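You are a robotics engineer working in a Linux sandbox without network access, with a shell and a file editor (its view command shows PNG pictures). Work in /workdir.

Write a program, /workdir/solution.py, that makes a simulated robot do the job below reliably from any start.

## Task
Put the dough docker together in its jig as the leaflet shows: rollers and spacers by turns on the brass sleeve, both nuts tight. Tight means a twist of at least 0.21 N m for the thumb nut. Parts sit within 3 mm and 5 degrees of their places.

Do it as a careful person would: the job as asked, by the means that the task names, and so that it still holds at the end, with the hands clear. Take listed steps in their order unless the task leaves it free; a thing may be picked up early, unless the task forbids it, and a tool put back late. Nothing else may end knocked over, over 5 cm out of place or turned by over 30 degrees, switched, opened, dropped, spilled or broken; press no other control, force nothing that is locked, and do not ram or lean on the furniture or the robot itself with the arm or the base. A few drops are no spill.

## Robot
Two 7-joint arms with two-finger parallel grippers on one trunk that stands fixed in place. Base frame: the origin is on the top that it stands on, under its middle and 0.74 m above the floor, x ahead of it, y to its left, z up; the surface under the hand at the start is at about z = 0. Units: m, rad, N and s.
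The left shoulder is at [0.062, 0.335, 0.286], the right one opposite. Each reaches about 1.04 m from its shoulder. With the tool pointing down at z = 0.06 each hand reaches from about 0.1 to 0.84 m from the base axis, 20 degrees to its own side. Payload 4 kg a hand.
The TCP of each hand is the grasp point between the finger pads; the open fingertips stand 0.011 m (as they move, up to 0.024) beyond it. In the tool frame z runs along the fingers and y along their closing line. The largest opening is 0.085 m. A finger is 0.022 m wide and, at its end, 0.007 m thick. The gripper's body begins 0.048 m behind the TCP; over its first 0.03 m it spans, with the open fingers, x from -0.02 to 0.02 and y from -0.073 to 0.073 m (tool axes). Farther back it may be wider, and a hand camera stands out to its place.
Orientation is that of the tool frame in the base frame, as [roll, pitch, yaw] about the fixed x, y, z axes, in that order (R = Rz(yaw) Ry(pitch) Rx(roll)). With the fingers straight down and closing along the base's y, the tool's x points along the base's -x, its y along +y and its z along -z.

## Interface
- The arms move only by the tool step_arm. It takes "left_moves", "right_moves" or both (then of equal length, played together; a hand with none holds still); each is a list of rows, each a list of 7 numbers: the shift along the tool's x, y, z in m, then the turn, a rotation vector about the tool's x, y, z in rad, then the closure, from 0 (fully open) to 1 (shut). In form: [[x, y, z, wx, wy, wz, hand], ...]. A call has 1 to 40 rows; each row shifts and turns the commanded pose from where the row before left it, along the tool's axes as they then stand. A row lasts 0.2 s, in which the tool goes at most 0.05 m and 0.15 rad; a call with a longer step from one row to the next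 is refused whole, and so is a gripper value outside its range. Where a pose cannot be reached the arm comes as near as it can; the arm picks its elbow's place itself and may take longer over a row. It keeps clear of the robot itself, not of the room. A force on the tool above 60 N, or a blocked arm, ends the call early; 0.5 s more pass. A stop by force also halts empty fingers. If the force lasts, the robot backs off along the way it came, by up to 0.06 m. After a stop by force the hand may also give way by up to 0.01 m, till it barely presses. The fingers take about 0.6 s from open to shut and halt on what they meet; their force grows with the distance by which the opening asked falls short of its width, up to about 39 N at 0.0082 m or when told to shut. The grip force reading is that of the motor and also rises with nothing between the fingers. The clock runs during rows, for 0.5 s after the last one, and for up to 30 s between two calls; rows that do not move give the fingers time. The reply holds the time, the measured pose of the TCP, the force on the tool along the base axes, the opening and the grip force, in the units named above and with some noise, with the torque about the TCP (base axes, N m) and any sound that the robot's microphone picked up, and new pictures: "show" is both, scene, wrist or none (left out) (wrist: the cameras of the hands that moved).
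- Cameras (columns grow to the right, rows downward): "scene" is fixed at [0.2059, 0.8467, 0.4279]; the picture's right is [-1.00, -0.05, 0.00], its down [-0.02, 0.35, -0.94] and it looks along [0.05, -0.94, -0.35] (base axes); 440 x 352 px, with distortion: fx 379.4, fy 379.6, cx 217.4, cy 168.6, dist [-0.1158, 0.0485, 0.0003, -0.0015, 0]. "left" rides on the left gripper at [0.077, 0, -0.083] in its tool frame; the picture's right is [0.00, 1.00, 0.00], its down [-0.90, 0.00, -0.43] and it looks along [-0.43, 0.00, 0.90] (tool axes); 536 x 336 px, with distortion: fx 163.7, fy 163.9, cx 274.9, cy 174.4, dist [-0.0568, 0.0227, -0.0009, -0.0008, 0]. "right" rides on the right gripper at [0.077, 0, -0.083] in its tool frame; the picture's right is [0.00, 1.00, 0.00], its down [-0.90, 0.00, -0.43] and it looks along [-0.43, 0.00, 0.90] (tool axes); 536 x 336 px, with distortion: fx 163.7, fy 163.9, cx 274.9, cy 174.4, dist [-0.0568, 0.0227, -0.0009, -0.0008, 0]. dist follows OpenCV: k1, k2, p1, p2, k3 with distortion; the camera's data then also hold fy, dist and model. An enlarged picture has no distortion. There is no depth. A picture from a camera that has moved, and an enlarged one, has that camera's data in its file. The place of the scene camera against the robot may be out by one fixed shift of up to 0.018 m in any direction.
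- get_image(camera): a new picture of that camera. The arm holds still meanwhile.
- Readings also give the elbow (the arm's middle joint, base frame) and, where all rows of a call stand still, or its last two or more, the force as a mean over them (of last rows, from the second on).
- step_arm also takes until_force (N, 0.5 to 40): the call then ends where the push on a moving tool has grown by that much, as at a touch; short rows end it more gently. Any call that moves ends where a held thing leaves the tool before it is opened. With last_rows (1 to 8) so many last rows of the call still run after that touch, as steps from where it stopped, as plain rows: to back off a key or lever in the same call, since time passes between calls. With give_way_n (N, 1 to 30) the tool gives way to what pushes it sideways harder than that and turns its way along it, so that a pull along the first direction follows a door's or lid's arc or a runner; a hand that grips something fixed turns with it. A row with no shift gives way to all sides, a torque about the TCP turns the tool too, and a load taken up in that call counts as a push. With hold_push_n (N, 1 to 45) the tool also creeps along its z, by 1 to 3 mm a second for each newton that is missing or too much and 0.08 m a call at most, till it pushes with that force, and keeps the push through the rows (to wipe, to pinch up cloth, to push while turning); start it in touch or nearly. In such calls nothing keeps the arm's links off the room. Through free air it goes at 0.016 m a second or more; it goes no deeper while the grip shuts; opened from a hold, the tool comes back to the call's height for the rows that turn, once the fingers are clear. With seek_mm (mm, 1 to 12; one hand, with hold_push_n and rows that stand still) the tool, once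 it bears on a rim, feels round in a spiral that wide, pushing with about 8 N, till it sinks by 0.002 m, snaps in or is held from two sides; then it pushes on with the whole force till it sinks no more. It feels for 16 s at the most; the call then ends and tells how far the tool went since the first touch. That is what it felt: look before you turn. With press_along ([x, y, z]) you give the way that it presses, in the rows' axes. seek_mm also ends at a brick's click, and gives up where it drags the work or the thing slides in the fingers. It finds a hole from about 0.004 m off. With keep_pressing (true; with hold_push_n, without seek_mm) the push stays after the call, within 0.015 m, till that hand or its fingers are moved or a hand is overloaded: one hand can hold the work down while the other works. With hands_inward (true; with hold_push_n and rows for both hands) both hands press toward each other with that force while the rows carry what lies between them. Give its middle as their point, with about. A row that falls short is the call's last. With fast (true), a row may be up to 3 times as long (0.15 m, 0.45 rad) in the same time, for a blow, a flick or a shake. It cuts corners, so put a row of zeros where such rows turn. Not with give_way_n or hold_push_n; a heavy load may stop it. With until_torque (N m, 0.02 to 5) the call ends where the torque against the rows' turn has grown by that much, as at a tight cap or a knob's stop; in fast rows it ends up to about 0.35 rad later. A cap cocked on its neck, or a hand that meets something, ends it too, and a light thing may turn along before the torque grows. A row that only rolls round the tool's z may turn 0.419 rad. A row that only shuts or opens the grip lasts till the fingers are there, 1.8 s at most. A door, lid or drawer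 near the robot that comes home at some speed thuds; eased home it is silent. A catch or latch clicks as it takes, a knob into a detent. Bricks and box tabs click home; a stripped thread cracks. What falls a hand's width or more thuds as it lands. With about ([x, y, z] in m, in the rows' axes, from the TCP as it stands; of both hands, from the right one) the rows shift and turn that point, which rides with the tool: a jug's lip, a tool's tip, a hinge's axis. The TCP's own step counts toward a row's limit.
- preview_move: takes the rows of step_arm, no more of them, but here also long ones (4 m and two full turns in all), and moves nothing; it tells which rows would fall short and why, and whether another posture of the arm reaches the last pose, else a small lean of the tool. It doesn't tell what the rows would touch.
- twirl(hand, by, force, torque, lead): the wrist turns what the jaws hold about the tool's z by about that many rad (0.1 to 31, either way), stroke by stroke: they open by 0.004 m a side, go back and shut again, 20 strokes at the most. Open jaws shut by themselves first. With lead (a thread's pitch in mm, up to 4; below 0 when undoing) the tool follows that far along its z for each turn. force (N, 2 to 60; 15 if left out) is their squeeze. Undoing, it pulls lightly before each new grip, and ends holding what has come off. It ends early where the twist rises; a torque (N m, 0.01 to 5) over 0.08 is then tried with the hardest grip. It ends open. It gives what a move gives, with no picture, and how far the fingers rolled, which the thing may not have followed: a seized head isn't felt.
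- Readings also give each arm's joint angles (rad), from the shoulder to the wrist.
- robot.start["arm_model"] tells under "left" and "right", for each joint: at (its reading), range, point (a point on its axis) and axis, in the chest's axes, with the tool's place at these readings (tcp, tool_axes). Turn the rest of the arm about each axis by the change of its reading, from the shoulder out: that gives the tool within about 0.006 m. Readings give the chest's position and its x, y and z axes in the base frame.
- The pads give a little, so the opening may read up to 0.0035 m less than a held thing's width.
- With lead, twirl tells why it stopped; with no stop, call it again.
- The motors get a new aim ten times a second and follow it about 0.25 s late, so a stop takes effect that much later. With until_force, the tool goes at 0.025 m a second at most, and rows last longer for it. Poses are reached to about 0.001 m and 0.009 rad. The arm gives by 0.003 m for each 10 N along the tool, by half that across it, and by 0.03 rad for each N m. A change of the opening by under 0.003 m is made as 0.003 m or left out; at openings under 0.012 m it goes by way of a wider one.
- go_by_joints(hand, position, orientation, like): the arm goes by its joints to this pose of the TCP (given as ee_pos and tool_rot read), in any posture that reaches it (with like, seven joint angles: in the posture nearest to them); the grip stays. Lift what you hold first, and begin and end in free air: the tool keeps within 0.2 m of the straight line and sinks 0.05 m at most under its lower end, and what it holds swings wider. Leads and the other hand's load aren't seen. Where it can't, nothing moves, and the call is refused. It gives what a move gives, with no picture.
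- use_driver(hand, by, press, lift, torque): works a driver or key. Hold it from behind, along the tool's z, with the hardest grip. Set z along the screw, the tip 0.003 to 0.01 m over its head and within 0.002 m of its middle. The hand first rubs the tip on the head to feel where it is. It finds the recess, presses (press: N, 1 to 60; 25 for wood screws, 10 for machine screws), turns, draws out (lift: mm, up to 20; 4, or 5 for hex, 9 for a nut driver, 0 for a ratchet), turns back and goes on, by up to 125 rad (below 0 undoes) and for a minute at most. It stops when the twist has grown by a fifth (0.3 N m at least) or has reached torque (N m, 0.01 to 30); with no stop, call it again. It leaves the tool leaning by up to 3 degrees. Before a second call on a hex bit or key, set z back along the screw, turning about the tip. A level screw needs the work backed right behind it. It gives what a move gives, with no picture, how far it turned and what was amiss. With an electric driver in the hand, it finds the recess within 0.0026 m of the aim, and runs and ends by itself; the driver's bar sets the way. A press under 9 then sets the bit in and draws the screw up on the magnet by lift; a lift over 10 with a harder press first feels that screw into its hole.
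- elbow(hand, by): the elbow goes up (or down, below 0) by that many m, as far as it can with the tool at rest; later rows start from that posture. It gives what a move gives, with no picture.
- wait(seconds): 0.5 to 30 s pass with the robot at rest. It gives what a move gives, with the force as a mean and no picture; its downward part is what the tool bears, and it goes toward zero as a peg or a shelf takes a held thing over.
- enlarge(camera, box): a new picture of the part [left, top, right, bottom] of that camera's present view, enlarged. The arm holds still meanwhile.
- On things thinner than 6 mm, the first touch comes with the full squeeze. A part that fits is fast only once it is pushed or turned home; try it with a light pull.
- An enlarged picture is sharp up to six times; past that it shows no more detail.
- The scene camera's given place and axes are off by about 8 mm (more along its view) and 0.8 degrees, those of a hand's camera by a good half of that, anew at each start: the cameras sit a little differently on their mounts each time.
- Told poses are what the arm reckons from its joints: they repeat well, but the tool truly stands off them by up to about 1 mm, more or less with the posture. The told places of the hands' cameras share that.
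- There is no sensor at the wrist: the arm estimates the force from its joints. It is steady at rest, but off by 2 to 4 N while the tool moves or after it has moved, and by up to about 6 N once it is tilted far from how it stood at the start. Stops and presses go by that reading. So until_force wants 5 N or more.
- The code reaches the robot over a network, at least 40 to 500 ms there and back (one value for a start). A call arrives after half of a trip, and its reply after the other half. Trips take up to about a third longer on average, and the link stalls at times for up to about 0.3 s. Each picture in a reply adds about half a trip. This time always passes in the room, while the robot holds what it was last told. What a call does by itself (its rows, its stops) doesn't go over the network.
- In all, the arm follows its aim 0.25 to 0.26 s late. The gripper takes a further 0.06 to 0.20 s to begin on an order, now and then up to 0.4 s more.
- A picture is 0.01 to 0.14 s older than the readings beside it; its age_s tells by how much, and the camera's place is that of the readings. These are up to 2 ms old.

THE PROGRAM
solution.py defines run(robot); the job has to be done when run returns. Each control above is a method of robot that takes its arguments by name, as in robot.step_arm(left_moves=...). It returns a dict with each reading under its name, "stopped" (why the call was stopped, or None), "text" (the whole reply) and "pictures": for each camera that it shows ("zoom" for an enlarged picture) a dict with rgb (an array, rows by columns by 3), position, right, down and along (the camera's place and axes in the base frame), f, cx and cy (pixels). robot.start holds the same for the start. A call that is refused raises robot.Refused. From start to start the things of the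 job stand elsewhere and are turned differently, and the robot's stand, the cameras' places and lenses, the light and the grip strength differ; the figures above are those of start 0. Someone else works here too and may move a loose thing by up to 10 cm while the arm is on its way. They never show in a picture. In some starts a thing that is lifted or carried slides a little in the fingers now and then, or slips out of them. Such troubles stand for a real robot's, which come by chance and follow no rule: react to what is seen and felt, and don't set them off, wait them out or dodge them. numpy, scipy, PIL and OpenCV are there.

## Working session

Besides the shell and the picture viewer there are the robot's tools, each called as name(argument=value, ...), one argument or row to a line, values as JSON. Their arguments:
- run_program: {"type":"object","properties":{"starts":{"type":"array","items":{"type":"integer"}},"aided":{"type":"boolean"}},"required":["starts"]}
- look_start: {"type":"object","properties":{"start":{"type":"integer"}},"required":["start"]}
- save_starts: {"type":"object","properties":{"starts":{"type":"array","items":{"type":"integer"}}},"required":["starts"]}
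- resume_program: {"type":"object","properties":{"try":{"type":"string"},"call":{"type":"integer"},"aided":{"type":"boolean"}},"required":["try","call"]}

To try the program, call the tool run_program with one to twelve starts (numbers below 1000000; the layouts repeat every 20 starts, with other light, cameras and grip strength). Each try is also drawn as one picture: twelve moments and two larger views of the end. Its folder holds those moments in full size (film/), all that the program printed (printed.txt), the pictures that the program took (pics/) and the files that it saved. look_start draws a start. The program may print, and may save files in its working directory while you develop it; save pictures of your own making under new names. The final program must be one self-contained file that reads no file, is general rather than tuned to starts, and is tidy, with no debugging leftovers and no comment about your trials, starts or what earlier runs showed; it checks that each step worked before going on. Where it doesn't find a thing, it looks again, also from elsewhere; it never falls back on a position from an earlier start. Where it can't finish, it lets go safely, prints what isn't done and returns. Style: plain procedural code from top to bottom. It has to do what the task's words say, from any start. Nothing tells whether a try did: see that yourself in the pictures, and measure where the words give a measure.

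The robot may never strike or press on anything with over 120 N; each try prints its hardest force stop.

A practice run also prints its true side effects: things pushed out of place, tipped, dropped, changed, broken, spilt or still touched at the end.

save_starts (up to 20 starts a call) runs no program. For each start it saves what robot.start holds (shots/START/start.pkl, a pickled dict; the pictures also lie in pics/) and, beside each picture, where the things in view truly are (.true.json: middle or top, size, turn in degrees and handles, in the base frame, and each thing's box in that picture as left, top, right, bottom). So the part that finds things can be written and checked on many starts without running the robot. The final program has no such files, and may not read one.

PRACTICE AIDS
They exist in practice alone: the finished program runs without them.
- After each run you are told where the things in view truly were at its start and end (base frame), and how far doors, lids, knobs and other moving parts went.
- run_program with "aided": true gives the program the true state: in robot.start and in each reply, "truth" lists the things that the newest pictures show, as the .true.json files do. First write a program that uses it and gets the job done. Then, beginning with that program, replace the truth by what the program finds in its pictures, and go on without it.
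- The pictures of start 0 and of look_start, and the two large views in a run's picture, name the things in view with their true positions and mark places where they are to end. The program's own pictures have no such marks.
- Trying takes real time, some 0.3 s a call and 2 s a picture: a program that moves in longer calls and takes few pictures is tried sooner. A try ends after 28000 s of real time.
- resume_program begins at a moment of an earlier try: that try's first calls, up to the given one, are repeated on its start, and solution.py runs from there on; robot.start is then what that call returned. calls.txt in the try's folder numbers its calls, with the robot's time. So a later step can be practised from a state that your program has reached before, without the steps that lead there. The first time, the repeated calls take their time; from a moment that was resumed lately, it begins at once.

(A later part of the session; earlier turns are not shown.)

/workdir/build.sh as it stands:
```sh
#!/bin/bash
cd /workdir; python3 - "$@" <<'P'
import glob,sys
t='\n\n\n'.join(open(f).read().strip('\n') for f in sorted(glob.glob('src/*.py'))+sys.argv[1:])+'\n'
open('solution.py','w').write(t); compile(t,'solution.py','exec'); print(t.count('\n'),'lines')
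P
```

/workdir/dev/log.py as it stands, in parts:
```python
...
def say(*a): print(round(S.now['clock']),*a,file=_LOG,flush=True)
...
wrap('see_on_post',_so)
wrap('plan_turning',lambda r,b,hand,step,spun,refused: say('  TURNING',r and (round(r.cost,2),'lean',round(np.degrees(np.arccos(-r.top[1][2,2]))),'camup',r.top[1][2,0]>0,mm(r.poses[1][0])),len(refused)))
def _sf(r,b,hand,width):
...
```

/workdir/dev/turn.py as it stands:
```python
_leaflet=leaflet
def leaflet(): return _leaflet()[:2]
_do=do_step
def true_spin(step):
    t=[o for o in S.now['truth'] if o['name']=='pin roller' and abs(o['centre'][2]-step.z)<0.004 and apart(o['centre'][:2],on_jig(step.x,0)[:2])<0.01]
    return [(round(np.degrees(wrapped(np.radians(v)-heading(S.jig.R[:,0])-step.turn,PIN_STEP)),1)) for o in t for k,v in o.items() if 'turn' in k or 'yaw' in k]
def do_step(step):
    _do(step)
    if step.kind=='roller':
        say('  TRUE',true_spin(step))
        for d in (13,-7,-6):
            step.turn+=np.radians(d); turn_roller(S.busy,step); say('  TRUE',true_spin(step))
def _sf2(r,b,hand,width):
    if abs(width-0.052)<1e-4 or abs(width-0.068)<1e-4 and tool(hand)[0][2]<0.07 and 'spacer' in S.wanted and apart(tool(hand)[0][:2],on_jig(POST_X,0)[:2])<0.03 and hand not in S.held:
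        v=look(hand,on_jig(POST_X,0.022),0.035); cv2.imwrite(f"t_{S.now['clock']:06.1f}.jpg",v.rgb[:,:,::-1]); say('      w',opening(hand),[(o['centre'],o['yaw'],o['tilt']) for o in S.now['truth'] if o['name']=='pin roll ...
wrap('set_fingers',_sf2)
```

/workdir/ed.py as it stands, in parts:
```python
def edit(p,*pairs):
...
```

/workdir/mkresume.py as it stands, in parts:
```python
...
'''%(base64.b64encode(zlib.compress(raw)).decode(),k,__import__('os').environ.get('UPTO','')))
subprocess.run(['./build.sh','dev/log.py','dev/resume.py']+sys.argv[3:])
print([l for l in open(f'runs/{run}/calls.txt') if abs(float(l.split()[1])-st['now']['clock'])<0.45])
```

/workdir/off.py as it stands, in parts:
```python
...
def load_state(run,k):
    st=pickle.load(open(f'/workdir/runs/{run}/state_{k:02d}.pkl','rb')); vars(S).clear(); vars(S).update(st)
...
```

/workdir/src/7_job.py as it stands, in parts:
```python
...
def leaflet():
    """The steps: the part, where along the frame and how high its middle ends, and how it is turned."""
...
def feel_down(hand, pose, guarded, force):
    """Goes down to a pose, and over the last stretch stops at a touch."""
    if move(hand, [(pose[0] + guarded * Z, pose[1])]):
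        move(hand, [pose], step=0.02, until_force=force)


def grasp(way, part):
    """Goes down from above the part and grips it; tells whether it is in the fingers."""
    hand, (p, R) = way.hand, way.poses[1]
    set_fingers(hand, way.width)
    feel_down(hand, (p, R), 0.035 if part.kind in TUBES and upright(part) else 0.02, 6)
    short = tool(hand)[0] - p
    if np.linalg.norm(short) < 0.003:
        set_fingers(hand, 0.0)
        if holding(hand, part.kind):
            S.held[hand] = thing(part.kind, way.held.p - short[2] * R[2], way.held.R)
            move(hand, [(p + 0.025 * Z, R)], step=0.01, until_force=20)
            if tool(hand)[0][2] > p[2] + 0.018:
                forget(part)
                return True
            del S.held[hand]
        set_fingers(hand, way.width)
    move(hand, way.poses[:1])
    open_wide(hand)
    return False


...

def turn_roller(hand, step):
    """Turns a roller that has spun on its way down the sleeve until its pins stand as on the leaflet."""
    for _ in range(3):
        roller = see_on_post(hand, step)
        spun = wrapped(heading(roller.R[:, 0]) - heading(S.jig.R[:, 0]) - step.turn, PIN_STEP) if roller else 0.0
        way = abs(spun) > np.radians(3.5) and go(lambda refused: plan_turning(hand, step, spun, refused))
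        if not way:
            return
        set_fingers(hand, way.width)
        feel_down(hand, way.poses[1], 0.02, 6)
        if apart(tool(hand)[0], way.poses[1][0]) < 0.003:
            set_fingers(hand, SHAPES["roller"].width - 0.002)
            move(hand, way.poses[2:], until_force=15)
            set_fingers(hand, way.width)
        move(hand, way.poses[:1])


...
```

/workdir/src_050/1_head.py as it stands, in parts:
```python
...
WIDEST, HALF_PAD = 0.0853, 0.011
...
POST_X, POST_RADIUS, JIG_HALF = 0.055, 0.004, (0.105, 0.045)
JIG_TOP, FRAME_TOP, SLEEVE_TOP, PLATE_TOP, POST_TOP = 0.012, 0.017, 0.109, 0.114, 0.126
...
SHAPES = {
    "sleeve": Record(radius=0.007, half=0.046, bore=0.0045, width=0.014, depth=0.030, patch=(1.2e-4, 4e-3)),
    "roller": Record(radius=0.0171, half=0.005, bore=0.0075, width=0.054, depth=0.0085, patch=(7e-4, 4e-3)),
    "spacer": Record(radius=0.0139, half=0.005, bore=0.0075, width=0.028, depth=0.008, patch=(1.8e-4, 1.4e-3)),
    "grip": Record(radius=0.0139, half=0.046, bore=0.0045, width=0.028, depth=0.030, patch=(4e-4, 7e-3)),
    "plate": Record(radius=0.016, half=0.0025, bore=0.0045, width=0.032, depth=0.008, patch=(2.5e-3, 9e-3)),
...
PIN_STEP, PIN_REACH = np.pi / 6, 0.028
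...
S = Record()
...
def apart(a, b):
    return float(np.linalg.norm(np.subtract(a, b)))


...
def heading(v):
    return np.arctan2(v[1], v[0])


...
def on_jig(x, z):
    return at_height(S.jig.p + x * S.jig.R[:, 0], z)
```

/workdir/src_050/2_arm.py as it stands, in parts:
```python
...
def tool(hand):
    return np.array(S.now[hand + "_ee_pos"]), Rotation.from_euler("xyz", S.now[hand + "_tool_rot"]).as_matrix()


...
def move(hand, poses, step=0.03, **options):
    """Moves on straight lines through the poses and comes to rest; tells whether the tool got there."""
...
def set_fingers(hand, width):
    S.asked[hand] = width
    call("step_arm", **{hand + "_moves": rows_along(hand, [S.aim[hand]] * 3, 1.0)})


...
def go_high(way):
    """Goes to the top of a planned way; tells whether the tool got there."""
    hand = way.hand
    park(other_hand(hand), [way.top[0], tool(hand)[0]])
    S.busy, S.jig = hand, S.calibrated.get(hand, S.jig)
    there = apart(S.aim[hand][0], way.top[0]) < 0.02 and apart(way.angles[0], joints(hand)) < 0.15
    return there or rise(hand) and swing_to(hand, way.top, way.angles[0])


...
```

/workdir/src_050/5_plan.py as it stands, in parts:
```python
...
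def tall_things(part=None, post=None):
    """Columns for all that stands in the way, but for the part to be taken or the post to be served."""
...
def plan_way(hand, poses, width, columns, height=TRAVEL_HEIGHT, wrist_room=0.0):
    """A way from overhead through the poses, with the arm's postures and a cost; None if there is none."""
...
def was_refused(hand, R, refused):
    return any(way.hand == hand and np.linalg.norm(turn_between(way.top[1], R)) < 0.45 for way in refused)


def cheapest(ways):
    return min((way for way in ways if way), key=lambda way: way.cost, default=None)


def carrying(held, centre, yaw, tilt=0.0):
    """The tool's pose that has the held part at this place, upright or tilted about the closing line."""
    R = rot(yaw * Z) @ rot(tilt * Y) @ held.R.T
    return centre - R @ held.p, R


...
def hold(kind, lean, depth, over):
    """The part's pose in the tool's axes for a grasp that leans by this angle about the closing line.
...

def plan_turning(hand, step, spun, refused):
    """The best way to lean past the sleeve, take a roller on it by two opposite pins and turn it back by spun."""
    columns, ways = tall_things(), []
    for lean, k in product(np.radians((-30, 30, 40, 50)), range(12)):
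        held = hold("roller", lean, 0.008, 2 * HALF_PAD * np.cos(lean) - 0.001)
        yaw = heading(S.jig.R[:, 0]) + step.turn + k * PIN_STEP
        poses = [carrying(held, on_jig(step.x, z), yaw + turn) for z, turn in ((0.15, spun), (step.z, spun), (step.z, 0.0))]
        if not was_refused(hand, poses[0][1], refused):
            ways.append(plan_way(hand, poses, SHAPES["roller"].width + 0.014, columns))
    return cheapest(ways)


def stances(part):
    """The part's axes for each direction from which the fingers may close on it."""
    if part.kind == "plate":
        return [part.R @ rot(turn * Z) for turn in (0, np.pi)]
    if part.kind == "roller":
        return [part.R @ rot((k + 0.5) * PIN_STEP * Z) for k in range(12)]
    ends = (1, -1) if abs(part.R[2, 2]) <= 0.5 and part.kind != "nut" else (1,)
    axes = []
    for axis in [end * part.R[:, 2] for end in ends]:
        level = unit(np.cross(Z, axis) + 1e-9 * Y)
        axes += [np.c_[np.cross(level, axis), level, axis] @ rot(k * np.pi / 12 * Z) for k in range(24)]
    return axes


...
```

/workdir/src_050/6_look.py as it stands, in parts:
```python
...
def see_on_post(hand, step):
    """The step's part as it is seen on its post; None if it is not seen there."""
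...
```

View /workdir/_m.png

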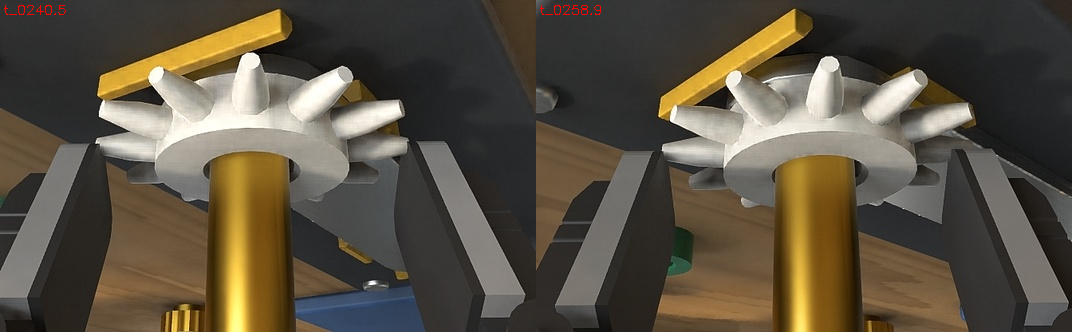

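```bash
cd /workdir && cat > _e.py <<'P'
from ed import edit
edit('src/5_plan.py',
(('def plan_turning(','def stances(part):'),'''def plan_turning(hand, step, spun, refused):
    """The best way to lean past the sleeve, take a roller on it by two opposite pins and turn it back by spun."""
    frame = [[*on_jig(x, 0)[:2], FRAME_TOP + 0.003, 0.0215] for x in np.linspace(-POST_X, POST_X, 12)]
    columns, ways = np.vstack([tall_things(), frame]), []
    for lean, k in product(np.radians((-35, -40, 40, 50, 60)), range(12)):
        held = hold("roller", lean, 0.0125, 2 * HALF_PAD * np.cos(lean))
        yaw = heading(S.jig.R[:, 0]) + step.turn + k * PIN_STEP
        poses = [carrying(held, on_jig(step.x, z), yaw + turn) for z, turn in ((0.15, spun), (step.z, spun), (step.z, 0.0))]
        if not was_refused(hand, poses[0][1], refused):
            ways.append(plan_way(hand, poses, 2 * PIN_REACH, columns))
    return cheapest(ways)


'''))
edit('src/7_job.py',
('''        set_fingers(hand, way.width)
        feel_down(hand, way.poses[1], 0.02, 6)
        if apart(tool(hand)[0], way.poses[1][0]) < 0.003:
            set_fingers(hand, SHAPES["roller"].width - 0.002)
            move(hand, way.poses[2:], until_force=15)
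            set_fingers(hand, way.width)
''','''        set_fingers(hand, way.width + 0.012)
        feel_down(hand, way.poses[1], 0.02, 8)
        if apart(tool(hand)[0], way.poses[1][0]) < 0.003:
            set_fingers(hand, way.width - 0.004)
            move(hand, way.poses[2:], until_force=15)
            set_fingers(hand, way.width + 0.012)
'''))
P
python3 _e.py; sed -n '/^def plan_turning/,/^def stances/p' src/5_plan.py | tail -8; cat > _a.py <<'P'
from off import *
for run in sorted(glob.glob('runs/041_start*'))+sorted(glob.glob('runs/033_start*')):
    run=run[5:]; out=[]
    for k,sp in ((1,.25),(1,-.25),(1,.08),(3,.15)):
        try: load_state(run,k)
        except Exception: continue
        step=leaflet()[k]
        for hand in S.calibrated:
            w=plan_turning(hand,step,sp,[])
            out.append('   none   ' if w is None else f"{hand[0]}{np.degrees(np.arccos(-w.top[1][2,2]))*np.sign(w.top[1][2,0]):+.0f}@{np.degrees(np.arccos(abs(w.poses[2][1][:,1]@S.jig.R[:,0]))):.0f}:{w.cost:.1f}")
        out.append('|')
    print(run,*out)
P
python3 _a.py
```

```text
        yaw = heading(S.jig.R[:, 0]) + step.turn + k * PIN_STEP
        poses = [carrying(held, on_jig(step.x, z), yaw + turn) for z, turn in ((0.15, spun), (step.z, spun), (step.z, 0.0))]
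        if not was_refused(hand, poses[0][1], refused):
            ways.append(plan_way(hand, poses, 2 * PIN_REACH, columns))
    return cheapest(ways)


def stances(part):
041_start200 r-40@90:1.3 l-40@60:1.0 | r-40@60:1.3 l-40@90:1.0 | r-40@90:1.3 l-40@60:1.0 | r-40@75:1.3 l-40@15:1.0 |
041_start202 r-40@90:1.5 l-40@60:1.0 | r-40@60:1.5 l-40@90:1.0 | r+60@60:1.5 l-40@60:1.0 | r+60@45:1.3 l-40@15:0.9 |
041_start203 r-40@90:1.4 l-40@60:1.0 | r-40@60:1.4 l-40@90:1.0 | r-35@60:1.5 l-40@60:1.0 | r-35@45:1.4 l-40@45:1.0 |
041_start204 l-40@90:1.4 r-35@60:1.9 | l-40@60:1.4 r-35@90:2.2 | l-40@60:1.4 r-35@60:1.5 | l-40@15:1.3 r-40@15:1.0 |
041_start206 r-40@90:1.4 l-40@60:1.0 | r-40@60:1.4 l-40@90:1.0 | r-40@90:1.4 l-40@60:0.9 | r+60@75:1.3 l-40@45:1.0 |
041_start207 r-40@90:1.3 l-40@60:1.0 | r-40@60:1.3 l-40@90:1.0 | r-40@90:1.3 l-40@60:1.0 | r-40@75:1.3 l-40@15:0.9 |
041_start210 r-40@90:1.3 l-40@60:1.1 | r-40@60:1.3 l-40@90:1.1 | r-40@60:1.4 l-40@60:1.0 | r-40@75:1.3 l-40@15:0.9 |
041_start213 r-40@90:1.3 l-40@60:1.1 | r-40@60:1.3 l-40@90:1.1 | r-40@90:1.3 l-40@60:1.0 | r-40@75:1.3 l-40@15:0.9 |
041_start214 l-40@90:1.3 | l-40@90:1.2 | l-40@90:1.2 | l-40@75:0.9 |
041_start215 l-40@90:1.6 r-40@60:1.4 | l+60@60:1.5 r-40@90:1.4 | l+60@60:1.4 r+60@60:1.3 | l+60@45:1.1 r-40@15:0.9 |
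041_start216 r-40@90:1.3 l-40@60:1.0 | r-40@60:1.3 l-40@90:1.0 | r-40@90:1.3 l-40@60:1.0 | r-40@75:1.3 l-40@15:0.9 |
041_start217 r-35@90:2.2 l-40@60:1.1 | r-35@60:1.7    none    | r-40@60:1.5 l-40@60:1.1 | r-40@15:1.2 l-40@45:0.9 |
033_start120 r-40@90:1.3 l-40@60:1.0 | r-40@60:1.3 l-40@90:1.0 | r-40@90:1.3 l-40@60:1.0 | r-40@75:1.3 l-40@15:1.0 |
033_start121 r-40@90:1.3 l-40@90:1.2 | r-40@60:1.3 l-40@90:1.1 | r-40@90:1.3 l-40@90:1.1 | r-40@75:1.3 l-40@15:1.0 |
033_start122 r-40@90:1.5 l-40@60:1.0 | r-40@60:1.5 l-40@90:1.0 | r-35@60:1.5 l-40@60:1.0 | r+60@45:1.3 l-40@15:0.9 |
033_start124 l-40@90:1.4 r-35@60:1.9 | l-40@60:1.4 r-35@90:2.2 | l-40@60:1.4 r-35@60:1.5 | l-40@15:1.4 r-40@15:1.0 |
033_start125 r-40@90:1.4 l-40@60:1.1 | r-40@60:1.4 l-40@90:1.1 | r-35@60:1.5 l-40@60:1.0 | r-40@15:1.2 l-40@45:1.1 |
033_start128 r-40@90:1.5 l-40@60:1.0 | r-40@60:1.5 l-40@90:1.0 | r-35@60:1.5 l-40@60:1.0 | r+60@45:1.3 l+60@45:0.9 |
033_start129 r-40@90:1.0 l-40@60:1.2 | r-40@60:1.0 l-40@90:1.2 | r-40@60:1.0 l-40@60:1.2 | r-40@75:1.3 l-40@15:0.9 |
033_start131 r-40@90:1.4 l-35@90:1.4 | r-40@60:1.5 l-35@90:1.3 | r-35@60:1.5 l-40@90:1.2 | r-35@45:1.4 l+50@15:1.2 |
033_start132 r-40@90:1.3 l-40@60:1.0 | r-40@60:1.3 l-40@90:1.0 | r-40@90:1.3 l-40@60:1.0 | r-40@75:1.3 l+50@15:1.0 |
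033_start135 r-40@60:1.4 l-40@90:1.6 | r-40@90:1.4 l+60@60:1.1 | r-40@60:1.3 l+60@60:1.0 | r+50@15:1.2 l-40@45:1.0 |
033_start138 r-40@90:1.3 l-40@90:1.2 | r-40@60:1.3 l-40@90:1.1 | r-40@90:1.3 l-40@90:1.1 | r-40@75:1.3 l-40@15:0.9 |
033_start139 r-40@90:1.3 l-40@60:1.1 | r-40@60:1.3 l-40@90:1.1 | r-40@90:1.3 l-40@60:1.0 | r-40@75:1.3 l-40@15:0.9 |
```

```bash
cd /workdir && cat > _e.py <<'P'
from ed import edit
edit('src/5_plan.py',
('def plan_turning(hand, step, spun, refused):','def plan_turning(step, spun, refused):'),
('''    for lean, k in product(np.radians((-35, -40, 40, 50, 60)), range(12)):''','''    for hand, lean, k in product(S.calibrated, np.radians((-35, -40, 40, 50, 60)), range(12)):'''),
('''            ways.append(plan_way(hand, poses, 2 * PIN_REACH, columns))
    return cheapest(ways)
''','''            ways.append(plan_way(hand, poses, 2 * PIN_REACH, columns))
    return cheapest(way for way in ways if way and way.hand == S.busy) or cheapest(ways)
'''))
edit('src/7_job.py',
('def turn_roller(hand, step):','def turn_roller(step):'),
('''        roller = see_on_post(hand, step)
''','''        roller = see_on_post(S.busy, step)
'''),
('plan_turning(hand, step, spun, refused))','plan_turning(step, spun, refused))'),
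('''            return
        set_fingers(hand, way.width + 0.012)
''','''            return
        hand = way.hand
        set_fingers(hand, way.width + 0.012)
'''),
('        turn_roller(hand, step)','        turn_roller(step)'))
edit('dev/log.py',('lambda r,b,hand,step,spun,refused: say(\'  TURNING\',r and (','lambda r,b,step,spun,refused: say(\'  TURNING\',r and (r.hand,'))
edit('dev/turn.py',('turn_roller(S.busy,step)','turn_roller(step)'),('[:2]\n_do','[:4]\n_do'),('for d in (13,-7,-6):','for d in (13,-7,-12,6) if step.z<0.03 else (10,-10):'))
P
python3 _e.py; sed -n '/^def turn_roller/,/^def turn_nut/p' src/7_job.py; ./build.sh dev/log.py dev/turn.py
```

```text
def turn_roller(step):
    """Turns a roller that has spun on its way down the sleeve until its pins stand as on the leaflet."""
    for _ in range(3):
        roller = see_on_post(S.busy, step)
        spun = wrapped(heading(roller.R[:, 0]) - heading(S.jig.R[:, 0]) - step.turn, PIN_STEP) if roller else 0.0
        way = abs(spun) > np.radians(3.5) and go(lambda refused: plan_turning(step, spun, refused))
        if not way:
            return
        hand = way.hand
        set_fingers(hand, way.width + 0.012)
        feel_down(hand, way.poses[1], 0.02, 8)
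        if apart(tool(hand)[0], way.poses[1][0]) < 0.003:
            set_fingers(hand, way.width - 0.004)
            move(hand, way.poses[2:], until_force=15)
            set_fingers(hand, way.width + 0.012)
        move(hand, way.poses[:1])


def turn_nut(hand, place, angle, torque):
1864 lines
```

run_program(
  starts=[245,217,215,214],
  aided=true,
)

```text
start 245: the program crashed; ended at 245 s after 147 calls; force stops 0; side effects: none; picture: runs/052_start245/film.png
truly, at the start (base frame, m): brass sleeve middle [0.406, -0.265, 0.054], turned -91.0 degrees; wooden grip middle [0.143, -0.418, 0.013], turned 96.0 degrees; pin roller middle [0.204, 0.258, 0.005], turned 168.0 degrees; pin roller middle [0.106, 0.073, 0.005], turned -69.0 degrees; pin roller middle [0.399, 0.329, 0.005], turned -149.0 degrees; pin roller middle [0.446, -0.001, 0.005], turned -60.0 degrees; pin roller middle [0.325, 0.19, 0.005], turned -46.0 degrees; green spacer middle [0.355, 0.07, 0.005], turned -149.0 degrees; green spacer middle [0.218, 0.13, 0.005], turned -128.0 degrees; green spacer middle [0.127, -0.07, 0.005], turned 113.0 degrees; green spacer middle [0.191, -0.047, 0.005], turned -139.0 degrees; side plate middle [0.326, -0.309, 0.021], turned -91.0 degrees; thumb nut middle [0.154, -0.2, 0.007], turned -63.0 degrees; thumb nut middle [0.216, -0.326, 0.015], turned -101.0 degrees; almond ring middle [0.445, -0.492, 0.011], turned -90.0 degrees; blue parts board middle [0.326, -0.309, 0.015], turned -91.0 degrees
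truly, at the end (base frame, m): brass sleeve middle [0.31, -0.005, 0.063], turned -77.0 degrees; wooden grip middle [0.143, -0.418, 0.013], turned 96.0 degrees; pin roller middle [0.204, 0.258, 0.005], turned 168.0 degrees; pin roller middle [0.106, 0.073, 0.005], turned -69.0 degrees; pin roller middle [0.399, 0.329, 0.005], turned -149.0 degrees; pin roller middle [0.311, -0.005, 0.022], turned -66.0 degrees; pin roller middle [0.325, 0.19, 0.005], turned -46.0 degrees; green spacer middle [0.355, 0.07, 0.005], turned -149.0 degrees; green spacer middle [0.218, 0.13, 0.005], turned -128.0 degrees; green spacer middle [0.127, -0.07, 0.005], turned 113.0 degrees; green spacer middle [0.191, -0.047, 0.005], turned -139.0 degrees; side plate middle [0.326, -0.309, 0.021], turned -91.0 degrees; thumb nut middle [0.154, -0.2, 0.007], turned -63.0 degrees; thumb nut middle [0.216, -0.326, 0.015], turned -101.0 degrees; docker frame middle [0.31, -0.061, 0.069], turned -90.0 degrees; blue parts board middle [0.326, -0.309, 0.015], turned -91.0 degrees
Traceback (most recent call last):
  File "solution.py", line 1835, in run
    try: _run(robot)
         ~~~~^^^^^^^
  File "solution.py", line 1741, in run
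    do_step(steps[0])
    ~~~~~~~^^^^^^^^^^
  File "solution.py", line 1856, in do_step
    _do(step)
    ~~~^^^^^^
  File "solution.py", line 1768, in g
    r=f(*a,**k); after(r,b,*a,**k); return r
  File "solution.py", line 1730, in do_step
    turn_roller(step)
    ~~~~~~~~~~~^^^^^^
  File "solution.py", line 1655, in turn_roller
    feel_down(hand, way.poses[1], 0.02, 8)
    ~~~~~~~~~^^^^^^^^^^^^^^^^^^^^^^^^^^^^^
  File "solution.py", line 1471, in feel_down
    move(hand, [pose], step=0.02, until_force=force)
    ~~~~^^^^^^^^^^^^^^^^^^^^^^^^^^^^^^^^^^^^^^^^^^^^
  File "solution.py", line 1768, in g
    r=f(*a,**k); after(r,b,*a,**k); return r
                 ~~~~~^^^^^^^^^^^^
  File "solution.py", line 1816, in _mv
    if k.get('until_force')==8: say('    down to',mm(in_base(S.held[hand],tool(hand)).p[2]-underside(S.held[hand].kind)),'off',mm(tool(hand)[0]-poses[-1][0])[:2],'skew',mm(S.skew[hand]))
                                                             ~~~~~~^^^^^^
KeyError: 'left'

start 217: the program crashed; ended at 241 s after 143 calls; force stops 0; side effects: none; picture: runs/052_start217/film.png
truly, at the start (base frame, m): brass sleeve middle [0.342, -0.202, 0.054], turned -87.0 degrees; wooden grip middle [0.177, -0.094, 0.046], turned -99.0 degrees; pin roller middle [0.228, 0.245, 0.005], turned -56.0 degrees; pin roller middle [0.066, 0.187, 0.005], turned -31.0 degrees; pin roller middle [0.205, 0.364, 0.005], turned -130.0 degrees; pin roller middle [0.225, 0.13, 0.005], turned 72.0 degrees; pin roller middle [0.384, 0.157, 0.005], turned -42.0 degrees; green spacer middle [0.138, 0.067, 0.005], turned -83.0 degrees; green spacer middle [0.188, 0.0, 0.005], turned 88.0 degrees; green spacer middle [0.088, 0.059, 0.005], turned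 42.0 degrees; green spacer middle [0.107, -0.071, 0.005], turned 169.0 degrees; side plate middle [0.265, -0.252, 0.021], turned -87.0 degrees; thumb nut middle [0.137, -0.227, 0.012], turned 84.0 degrees; thumb nut middle [0.172, -0.302, 0.015], turned 9.0 degrees; docker leaflet middle [0.544, 0.21, 0.133], turned -89.0 degrees; docker frame middle [0.26, -0.01, 0.069], turned -90.0 degrees
truly, at the end (base frame, m): brass sleeve middle [0.259, 0.045, 0.063], turned -88.0 degrees; wooden grip middle [0.177, -0.094, 0.046], turned -99.0 degrees; pin roller middle [0.228, 0.245, 0.005], turned -56.0 degrees; pin roller middle [0.066, 0.187, 0.005], turned -31.0 degrees; pin roller middle [0.205, 0.364, 0.005], turned -130.0 degrees; pin roller middle [0.26, 0.045, 0.022], turned -4.0 degrees; pin roller middle [0.384, 0.157, 0.005], turned -42.0 degrees; green spacer middle [0.138, 0.067, 0.005], turned -83.0 degrees; green spacer middle [0.188, 0.0, 0.005], turned 88.0 degrees; green spacer middle [0.088, 0.059, 0.005], turned 42.0 degrees; green spacer middle [0.107, -0.071, 0.005], turned 169.0 degrees; side plate middle [0.264, -0.252, 0.021], turned -87.0 degrees; thumb nut middle [0.137, -0.227, 0.012], turned 84.0 degrees; thumb nut middle [0.172, -0.302, 0.015], turned 9.0 degrees; docker frame middle [0.26, -0.01, 0.069], turned -90.0 degrees; blue parts board middle [0.264, -0.252, 0.015], turned -87.0 degrees
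Traceback (most recent call last):
  File "solution.py", line 1835, in run
    try: _run(robot)
         ~~~~^^^^^^^
  File "solution.py", line 1741, in run
    do_step(steps[0])
    ~~~~~~~^^^^^^^^^^
  File "solution.py", line 1856, in do_step
    _do(step)
    ~~~^^^^^^
  File "solution.py", line 1768, in g
    r=f(*a,**k); after(r,b,*a,**k); return r
  File "solution.py", line 1730, in do_step
    turn_roller(step)
    ~~~~~~~~~~~^^^^^^
  File "solution.py", line 1655, in turn_roller
    feel_down(hand, way.poses[1], 0.02, 8)
    ~~~~~~~~~^^^^^^^^^^^^^^^^^^^^^^^^^^^^^
  File "solution.py", line 1471, in feel_down
    move(hand, [pose], step=0.02, until_force=force)
    ~~~~^^^^^^^^^^^^^^^^^^^^^^^^^^^^^^^^^^^^^^^^^^^^
  File "solution.py", line 1768, in g
    r=f(*a,**k); after(r,b,*a,**k); return r
                 ~~~~~^^^^^^^^^^^^
  File "solution.py", line 1816, in _mv
    if k.get('until_force')==8: say('    down to',mm(in_base(S.held[hand],tool(hand)).p[2]-underside(S.held[hand].kind)),'off',mm(tool(hand)[0]-poses[-1][0])[:2],'skew',mm(S.skew[hand]))
                                                             ~~~~~~^^^^^^
KeyError: 'left'

start 215: the program crashed; ended at 223 s after 147 calls; force stops 0; side effects: none; picture: runs/052_start215/film.png
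truly, at the start (base frame, m): brass sleeve middle [0.711, 0.092, 0.054], turned -8.0 degrees; wooden grip middle [0.758, 0.055, 0.054], turned 132.0 degrees; pin roller middle [0.179, -0.097, 0.005], turned 100.0 degrees; pin roller middle [0.325, -0.109, 0.005], turned -57.0 degrees; pin roller middle [0.165, 0.073, 0.005], turned 79.0 degrees; pin roller middle [0.329, 0.004, 0.005], turned -23.0 degrees; pin roller middle [0.275, 0.1, 0.005], turned 66.0 degrees; green spacer middle [0.399, -0.216, 0.005], turned -154.0 degrees; green spacer middle [0.572, -0.234, 0.005], turned -111.0 degrees; green spacer middle [0.458, -0.116, 0.005], turned -5.0 degrees; green spacer middle [0.566, -0.138, 0.005], turned -40.0 degrees; side plate middle [0.744, 0.006, 0.021], turned -8.0 degrees; thumb nut middle [0.657, -0.098, 0.015], turned 116.0 degrees; thumb nut middle [0.793, -0.213, 0.007], turned 9.0 degrees; docker leaflet middle [0.412, 0.265, 0.133], turned 1.0 degrees; docker frame middle [0.51, -0.04, 0.069], turned 0.0 degrees
truly, at the end (base frame, m): brass sleeve middle [0.455, -0.041, 0.063], turned -38.0 degrees; wooden grip middle [0.756, 0.053, 0.054], turned 133.0 degrees; pin roller middle [0.179, -0.097, 0.005], turned 100.0 degrees; pin roller middle [0.325, -0.109, 0.005], turned -57.0 degrees; pin roller middle [0.165, 0.073, 0.005], turned 79.0 degrees; pin roller middle [0.455, -0.041, 0.022], turned -27.0 degrees; pin roller middle [0.275, 0.1, 0.005], turned 66.0 degrees; green spacer middle [0.399, -0.216, 0.005], turned -154.0 degrees; green spacer middle [0.572, -0.234, 0.005], turned -111.0 degrees; green spacer middle [0.458, -0.116, 0.005], turned -5.0 degrees; green spacer middle [0.566, -0.138, 0.005], turned -40.0 degrees; side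 plate middle [0.743, 0.004, 0.021], turned -7.0 degrees; thumb nut middle [0.657, -0.1, 0.015], turned 116.0 degrees; thumb nut middle [0.793, -0.213, 0.007], turned 9.0 degrees; docker frame middle [0.51, -0.04, 0.069], turned 0.0 degrees; docker leaflet middle [0.412, 0.265, 0.133], turned 1.0 degrees
Traceback (most recent call last):
  File "solution.py", line 1835, in run
    try: _run(robot)
         ~~~~^^^^^^^
  File "solution.py", line 1741, in run
    do_step(steps[0])
    ~~~~~~~^^^^^^^^^^
  File "solution.py", line 1856, in do_step
    _do(step)
    ~~~^^^^^^
  File "solution.py", line 1768, in g
    r=f(*a,**k); after(r,b,*a,**k); return r
  File "solution.py", line 1730, in do_step
    turn_roller(step)
    ~~~~~~~~~~~^^^^^^
  File "solution.py", line 1655, in turn_roller
    feel_down(hand, way.poses[1], 0.02, 8)
    ~~~~~~~~~^^^^^^^^^^^^^^^^^^^^^^^^^^^^^
  File "solution.py", line 1471, in feel_down
    move(hand, [pose], step=0.02, until_force=force)
    ~~~~^^^^^^^^^^^^^^^^^^^^^^^^^^^^^^^^^^^^^^^^^^^^
  File "solution.py", line 1768, in g
    r=f(*a,**k); after(r,b,*a,**k); return r
                 ~~~~~^^^^^^^^^^^^
  File "solution.py", line 1816, in _mv
    if k.get('until_force')==8: say('    down to',mm(in_base(S.held[hand],tool(hand)).p[2]-underside(S.held[hand].kind)),'off',mm(tool(hand)[0]-poses[-1][0])[:2],'skew',mm(S.skew[hand]))
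                                                             ~~~~~~^^^^^^
KeyError: 'right'

start 214: the program crashed; ended at 183 s after 125 calls; force stops 0; side effects: none; picture: runs/052_start214/film.png
truly, at the start (base frame, m): brass sleeve middle [0.499, 0.29, 0.054], turned -92.0 degrees; wooden grip middle [0.244, 0.453, 0.046], turned 179.0 degrees; pin roller middle [0.066, 0.735, 0.005], turned -27.0 degrees; pin roller middle [0.09, 0.6, 0.005], turned 46.0 degrees; pin roller middle [0.248, 0.733, 0.005], turned 1.0 degrees; pin roller middle [0.32, 0.644, 0.005], turned -44.0 degrees; pin roller middle [0.454, 0.676, 0.005], turned 23.0 degrees; green spacer middle [0.164, 0.601, 0.005], turned -35.0 degrees; green spacer middle [0.27, 0.506, 0.005], turned -171.0 degrees; green spacer middle [0.198, 0.395, 0.005], turned -139.0 degrees; green spacer middle [0.184, 0.463, 0.005], turned -66.0 degrees; side plate middle [0.417, 0.248, 0.021], turned -92.0 degrees; thumb nut middle [0.297, 0.352, 0.011], turned 76.0 degrees; thumb nut middle [0.311, 0.175, 0.015], turned 33.0 degrees; docker frame middle [0.36, 0.49, 0.069], turned -90.0 degrees; blue parts board middle [0.417, 0.248, 0.015], turned -92.0 degrees
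truly, at the end (base frame, m): brass sleeve middle [0.36, 0.545, 0.063], turned -41.0 degrees; wooden grip middle [0.244, 0.453, 0.046], turned 179.0 degrees; pin roller middle [0.066, 0.735, 0.005], turned -27.0 degrees; pin roller middle [0.09, 0.6, 0.005], turned 46.0 degrees; pin roller middle [0.248, 0.733, 0.005], turned 1.0 degrees; pin roller middle [0.36, 0.545, 0.022], turned -61.0 degrees; pin roller middle [0.454, 0.676, 0.005], turned 23.0 degrees; green spacer middle [0.164, 0.601, 0.005], turned -35.0 degrees; green spacer middle [0.27, 0.506, 0.005], turned -171.0 degrees; green spacer middle [0.198, 0.395, 0.005], turned -139.0 degrees; green spacer middle [0.184, 0.463, 0.005], turned -66.0 degrees; side plate middle [0.417, 0.248, 0.021], turned -92.0 degrees; thumb nut middle [0.297, 0.352, 0.011], turned 76.0 degrees; thumb nut middle [0.31, 0.175, 0.015], turned 33.0 degrees; docker frame middle [0.36, 0.49, 0.069], turned -90.0 degrees; blue parts board middle [0.417, 0.248, 0.015], turned -92.0 degrees
Traceback (most recent call last):
  File "solution.py", line 1835, in run
    try: _run(robot)
         ~~~~^^^^^^^
  File "solution.py", line 1741, in run
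    do_step(steps[0])
    ~~~~~~~^^^^^^^^^^
  File "solution.py", line 1860, in do_step
    step.turn+=np.radians(d); turn_roller(step); say('  TRUE',true_spin(step))
                              ~~~~~~~~~~~^^^^^^
  File "solution.py", line 1655, in turn_roller
    feel_down(hand, way.poses[1], 0.02, 8)
    ~~~~~~~~~^^^^^^^^^^^^^^^^^^^^^^^^^^^^^
  File "solution.py", line 1471, in feel_down
    move(hand, [pose], step=0.02, until_force=force)
    ~~~~^^^^^^^^^^^^^^^^^^^^^^^^^^^^^^^^^^^^^^^^^^^^
  File "solution.py", line 1768, in g
    r=f(*a,**k); after(r,b,*a,**k); return r
                 ~~~~~^^^^^^^^^^^^
  File "solution.py", line 1816, in _mv
    if k.get('until_force')==8: say('    down to',mm(in_base(S.held[hand],tool(hand)).p[2]-underside(S.held[hand].kind)),'off',mm(tool(hand)[0]-poses[-1][0])[:2],'skew',mm(S.skew[hand]))
                                                             ~~~~~~^^^^^^
KeyError: 'left'
```

```bash
cd /workdir && ./build.sh; for d in runs/052*; do echo $d; grep "TURN\|TRUE\|pinched\|!\|SLIP" $d/log.txt | sed 's/np.float64//g; s/np.//g; s/[()]//g' | cut -c1-100 | awk '/TRUE/{print; next}{printf "%s ", $0}' | sed 's/  */ /g'; cat $d/printed.txt; done
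```

```text
1750 lines
runs/052_start214
168 TRUE [-1.1]
169 TURNING 'left', 1.09, 'lean', 40, 'camup', False_, [360.4, 550.1, 37.4] 0 Traceback (most recent call last):
  File "<frozen runpy>", line 203, in _run_module_as_main
  File "<frozen runpy>", line 88, in _run_code
  File "solution.py", line 1835, in run
    try: _run(robot)
         ~~~~^^^^^^^
  File "solution.py", line 1741, in run
    do_step(steps[0])
    ~~~~~~~^^^^^^^^^^
  File "solution.py", line 1860, in do_step
    step.turn+=np.radians(d); turn_roller(step); say('  TRUE',true_spin(step))
                              ~~~~~~~~~~~^^^^^^
  File "solution.py", line 1655, in turn_roller
    feel_down(hand, way.poses[1], 0.02, 8)
    ~~~~~~~~~^^^^^^^^^^^^^^^^^^^^^^^^^^^^^
  File "solution.py", line 1471, in feel_down
    move(hand, [pose], step=0.02, until_force=force)
    ~~~~^^^^^^^^^^^^^^^^^^^^^^^^^^^^^^^^^^^^^^^^^^^^
  File "solution.py", line 1768, in g
    r=f(*a,**k); after(r,b,*a,**k); return r
                 ~~~~~^^^^^^^^^^^^
  File "solution.py", line 1816, in _mv
    if k.get('until_force')==8: say('    down to',mm(in_base(S.held[hand],tool(hand)).p[2]-underside(S.held[hand].kind)),'off',mm(tool(hand)[0]-poses[-1][0])[:2],'skew',mm(S.skew[hand]))
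                                                             ~~~~~~^^^^^^
KeyError: 'left'
runs/052_start215
210 TURNING 'right', 1.31, 'lean', 60, 'camup', True_, [444.0, -34.8, 34.4] 0 Traceback (most recent call last):
  File "<frozen runpy>", line 203, in _run_module_as_main
  File "<frozen runpy>", line 88, in _run_code
  File "solution.py", line 1835, in run
    try: _run(robot)
         ~~~~^^^^^^^
  File "solution.py", line 1741, in run
    do_step(steps[0])
    ~~~~~~~^^^^^^^^^^
  File "solution.py", line 1856, in do_step
    _do(step)
    ~~~^^^^^^
  File "solution.py", line 1768, in g
    r=f(*a,**k); after(r,b,*a,**k); return r
  File "solution.py", line 1730, in do_step
    turn_roller(step)
    ~~~~~~~~~~~^^^^^^
  File "solution.py", line 1655, in turn_roller
    feel_down(hand, way.poses[1], 0.02, 8)
    ~~~~~~~~~^^^^^^^^^^^^^^^^^^^^^^^^^^^^^
  File "solution.py", line 1471, in feel_down
    move(hand, [pose], step=0.02, until_force=force)
    ~~~~^^^^^^^^^^^^^^^^^^^^^^^^^^^^^^^^^^^^^^^^^^^^
  File "solution.py", line 1768, in g
    r=f(*a,**k); after(r,b,*a,**k); return r
                 ~~~~~^^^^^^^^^^^^
  File "solution.py", line 1816, in _mv
    if k.get('until_force')==8: say('    down to',mm(in_base(S.held[hand],tool(hand)).p[2]-underside(S.held[hand].kind)),'off',mm(tool(hand)[0]-poses[-1][0])[:2],'skew',mm(S.skew[hand]))
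                                                             ~~~~~~^^^^^^
KeyError: 'right'
runs/052_start217
228 TURNING 'left', 1.0, 'lean', 40, 'camup', False_, [262.7, 49.2, 37.4] 0 Traceback (most recent call last):
  File "<frozen runpy>", line 203, in _run_module_as_main
  File "<frozen runpy>", line 88, in _run_code
  File "solution.py", line 1835, in run
    try: _run(robot)
         ~~~~^^^^^^^
  File "solution.py", line 1741, in run
    do_step(steps[0])
    ~~~~~~~^^^^^^^^^^
  File "solution.py", line 1856, in do_step
    _do(step)
    ~~~^^^^^^
  File "solution.py", line 1768, in g
    r=f(*a,**k); after(r,b,*a,**k); return r
  File "solution.py", line 1730, in do_step
    turn_roller(step)
    ~~~~~~~~~~~^^^^^^
  File "solution.py", line 1655, in turn_roller
    feel_down(hand, way.poses[1], 0.02, 8)
    ~~~~~~~~~^^^^^^^^^^^^^^^^^^^^^^^^^^^^^
  File "solution.py", line 1471, in feel_down
    move(hand, [pose], step=0.02, until_force=force)
    ~~~~^^^^^^^^^^^^^^^^^^^^^^^^^^^^^^^^^^^^^^^^^^^^
  File "solution.py", line 1768, in g
    r=f(*a,**k); after(r,b,*a,**k); return r
                 ~~~~~^^^^^^^^^^^^
  File "solution.py", line 1816, in _mv
    if k.get('until_force')==8: say('    down to',mm(in_base(S.held[hand],tool(hand)).p[2]-underside(S.held[hand].kind)),'off',mm(tool(hand)[0]-poses[-1][0])[:2],'skew',mm(S.skew[hand]))
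                                                             ~~~~~~^^^^^^
KeyError: 'left'
runs/052_start245
232 TURNING 'left', 0.97, 'lean', 40, 'camup', False_, [312.9, -1.8, 37.4] 0 Traceback (most recent call last):
  File "<frozen runpy>", line 203, in _run_module_as_main
  File "<frozen runpy>", line 88, in _run_code
  File "solution.py", line 1835, in run
    try: _run(robot)
         ~~~~^^^^^^^
  File "solution.py", line 1741, in run
    do_step(steps[0])
    ~~~~~~~^^^^^^^^^^
  File "solution.py", line 1856, in do_step
    _do(step)
    ~~~^^^^^^
  File "solution.py", line 1768, in g
    r=f(*a,**k); after(r,b,*a,**k); return r
  File "solution.py", line 1730, in do_step
    turn_roller(step)
    ~~~~~~~~~~~^^^^^^
  File "solution.py", line 1655, in turn_roller
    feel_down(hand, way.poses[1], 0.02, 8)
    ~~~~~~~~~^^^^^^^^^^^^^^^^^^^^^^^^^^^^^
  File "solution.py", line 1471, in feel_down
    move(hand, [pose], step=0.02, until_force=force)
    ~~~~^^^^^^^^^^^^^^^^^^^^^^^^^^^^^^^^^^^^^^^^^^^^
  File "solution.py", line 1768, in g
    r=f(*a,**k); after(r,b,*a,**k); return r
                 ~~~~~^^^^^^^^^^^^
  File "solution.py", line 1816, in _mv
    if k.get('until_force')==8: say('    down to',mm(in_base(S.held[hand],tool(hand)).p[2]-underside(S.held[hand].kind)),'off',mm(tool(hand)[0]-poses[-1][0])[:2],'skew',mm(S.skew[hand]))
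                                                             ~~~~~~^^^^^^
KeyError: 'left'
```

```bash
cd /workdir && sed -i "s/if k.get('until_force')==8: say/if k.get('until_force')==8 and hand in S.held: say/" dev/log.py && ./build.sh dev/log.py dev/turn.py
```

```text
1864 lines
```

run_program(
  starts=[245,217,215],
  aided=true,
)

```text
start 245: the program ran to its end; ended at 513 s after 348 calls; force stops 0; side effects: none; picture: runs/053_start245/film.png
truly, at the start (base frame, m): brass sleeve middle [0.406, -0.265, 0.054], turned -91.0 degrees; wooden grip middle [0.143, -0.418, 0.013], turned 96.0 degrees; pin roller middle [0.204, 0.258, 0.005], turned 168.0 degrees; pin roller middle [0.106, 0.073, 0.005], turned -69.0 degrees; pin roller middle [0.399, 0.329, 0.005], turned -149.0 degrees; pin roller middle [0.446, -0.001, 0.005], turned -60.0 degrees; pin roller middle [0.325, 0.19, 0.005], turned -46.0 degrees; green spacer middle [0.355, 0.07, 0.005], turned -149.0 degrees; green spacer middle [0.218, 0.13, 0.005], turned -128.0 degrees; green spacer middle [0.127, -0.07, 0.005], turned 113.0 degrees; green spacer middle [0.191, -0.047, 0.005], turned -139.0 degrees; side plate middle [0.326, -0.309, 0.021], turned -91.0 degrees; thumb nut middle [0.154, -0.2, 0.007], turned -63.0 degrees; thumb nut middle [0.216, -0.326, 0.015], turned -101.0 degrees; almond ring middle [0.445, -0.492, 0.011], turned -90.0 degrees; blue parts board middle [0.326, -0.309, 0.015], turned -91.0 degrees
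truly, at the end (base frame, m): brass sleeve middle [0.311, -0.005, 0.063], turned -72.0 degrees; wooden grip middle [0.143, -0.418, 0.013], turned 96.0 degrees; pin roller middle [0.204, 0.258, 0.005], turned 168.0 degrees; pin roller middle [0.312, -0.006, 0.042], turned -105.0 degrees; pin roller middle [0.399, 0.329, 0.005], turned -149.0 degrees; pin roller middle [0.311, -0.005, 0.022], turned -60.0 degrees; pin roller middle [0.325, 0.19, 0.005], turned -46.0 degrees; green spacer middle [0.355, 0.07, 0.005], turned -149.0 degrees; green spacer middle [0.218, 0.13, 0.005], turned -128.0 degrees; green spacer middle [0.127, -0.07, 0.005], turned 113.0 degrees; green spacer middle [0.311, -0.005, 0.032], turned -117.0 degrees; side plate middle [0.326, -0.309, 0.021], turned -91.0 degrees; thumb nut middle [0.154, -0.2, 0.007], turned -63.0 degrees; thumb nut middle [0.216, -0.326, 0.015], turned -101.0 degrees; docker frame middle [0.31, -0.061, 0.069], turned -90.0 degrees; docker leaflet middle [0.619, 0.168, 0.133], turned -89.0 degrees

start 217: the program ran to its end; ended at 489 s after 329 calls; force stops 0; side effects: none; picture: runs/053_start217/film.png
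truly, at the start (base frame, m): brass sleeve middle [0.342, -0.202, 0.054], turned -87.0 degrees; wooden grip middle [0.177, -0.094, 0.046], turned -99.0 degrees; pin roller middle [0.228, 0.245, 0.005], turned -56.0 degrees; pin roller middle [0.066, 0.187, 0.005], turned -31.0 degrees; pin roller middle [0.205, 0.364, 0.005], turned -130.0 degrees; pin roller middle [0.225, 0.13, 0.005], turned 72.0 degrees; pin roller middle [0.384, 0.157, 0.005], turned -42.0 degrees; green spacer middle [0.138, 0.067, 0.005], turned -83.0 degrees; green spacer middle [0.188, 0.0, 0.005], turned 88.0 degrees; green spacer middle [0.088, 0.059, 0.005], turned 42.0 degrees; green spacer middle [0.107, -0.071, 0.005], turned 169.0 degrees; side plate middle [0.265, -0.252, 0.021], turned -87.0 degrees; thumb nut middle [0.137, -0.227, 0.012], turned 84.0 degrees; thumb nut middle [0.172, -0.302, 0.015], turned 9.0 degrees; docker leaflet middle [0.544, 0.21, 0.133], turned -89.0 degrees; docker frame middle [0.26, -0.01, 0.069], turned -90.0 degrees
truly, at the end (base frame, m): brass sleeve middle [0.26, 0.045, 0.063], turned -64.0 degrees; wooden grip middle [0.177, -0.094, 0.046], turned -99.0 degrees; pin roller middle [0.228, 0.245, 0.005], turned -56.0 degrees; pin roller middle [0.066, 0.187, 0.005], turned -31.0 degrees; pin roller middle [0.205, 0.364, 0.005], turned -130.0 degrees; pin roller middle [0.261, 0.045, 0.022], turned 0.0 degrees; pin roller middle [0.26, 0.045, 0.042], turned -46.0 degrees; green spacer middle [0.138, 0.067, 0.005], turned -83.0 degrees; green spacer middle [0.261, 0.046, 0.032], turned 115.0 degrees; green spacer middle [0.088, 0.059, 0.005], turned 42.0 degrees; green spacer middle [0.107, -0.071, 0.005], turned 169.0 degrees; side plate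 middle [0.264, -0.252, 0.021], turned -87.0 degrees; thumb nut middle [0.137, -0.227, 0.012], turned 84.0 degrees; thumb nut middle [0.172, -0.302, 0.015], turned 9.0 degrees; docker frame middle [0.26, -0.01, 0.069], turned -90.0 degrees; chocolate figure seven middle [0.135, -0.72, 0.037], turned -90.0 degrees

start 215: the program ran to its end; ended at 461 s after 327 calls; force stops 0; side effects: none; picture: runs/053_start215/film.png
truly, at the start (base frame, m): brass sleeve middle [0.711, 0.092, 0.054], turned -8.0 degrees; wooden grip middle [0.758, 0.055, 0.054], turned 132.0 degrees; pin roller middle [0.179, -0.097, 0.005], turned 100.0 degrees; pin roller middle [0.325, -0.109, 0.005], turned -57.0 degrees; pin roller middle [0.165, 0.073, 0.005], turned 79.0 degrees; pin roller middle [0.329, 0.004, 0.005], turned -23.0 degrees; pin roller middle [0.275, 0.1, 0.005], turned 66.0 degrees; green spacer middle [0.399, -0.216, 0.005], turned -154.0 degrees; green spacer middle [0.572, -0.234, 0.005], turned -111.0 degrees; green spacer middle [0.458, -0.116, 0.005], turned -5.0 degrees; green spacer middle [0.566, -0.138, 0.005], turned -40.0 degrees; side plate middle [0.744, 0.006, 0.021], turned -8.0 degrees; thumb nut middle [0.657, -0.098, 0.015], turned 116.0 degrees; thumb nut middle [0.793, -0.213, 0.007], turned 9.0 degrees; docker leaflet middle [0.412, 0.265, 0.133], turned 1.0 degrees; docker frame middle [0.51, -0.04, 0.069], turned 0.0 degrees
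truly, at the end (base frame, m): brass sleeve middle [0.454, -0.039, 0.063], turned -23.0 degrees; wooden grip middle [0.758, 0.055, 0.054], turned 132.0 degrees; pin roller middle [0.179, -0.097, 0.005], turned 100.0 degrees; pin roller middle [0.455, -0.039, 0.042], turned -75.0 degrees; pin roller middle [0.165, 0.073, 0.005], turned 79.0 degrees; pin roller middle [0.454, -0.04, 0.022], turned 1.0 degrees; pin roller middle [0.275, 0.1, 0.005], turned 66.0 degrees; green spacer middle [0.399, -0.216, 0.005], turned -154.0 degrees; green spacer middle [0.572, -0.234, 0.005], turned -111.0 degrees; green spacer middle [0.454, -0.04, 0.032], turned -3.0 degrees; green spacer middle [0.566, -0.138, 0.005], turned -40.0 degrees; side plate middle [0.744, 0.006, 0.021], turned -8.0 degrees; thumb nut middle [0.657, -0.098, 0.015], turned 116.0 degrees; thumb nut middle [0.793, -0.213, 0.007], turned 9.0 degrees; docker frame middle [0.51, -0.04, 0.069], turned 0.0 degrees; docker leaflet middle [0.412, 0.265, 0.133], turned 1.0 degrees
```

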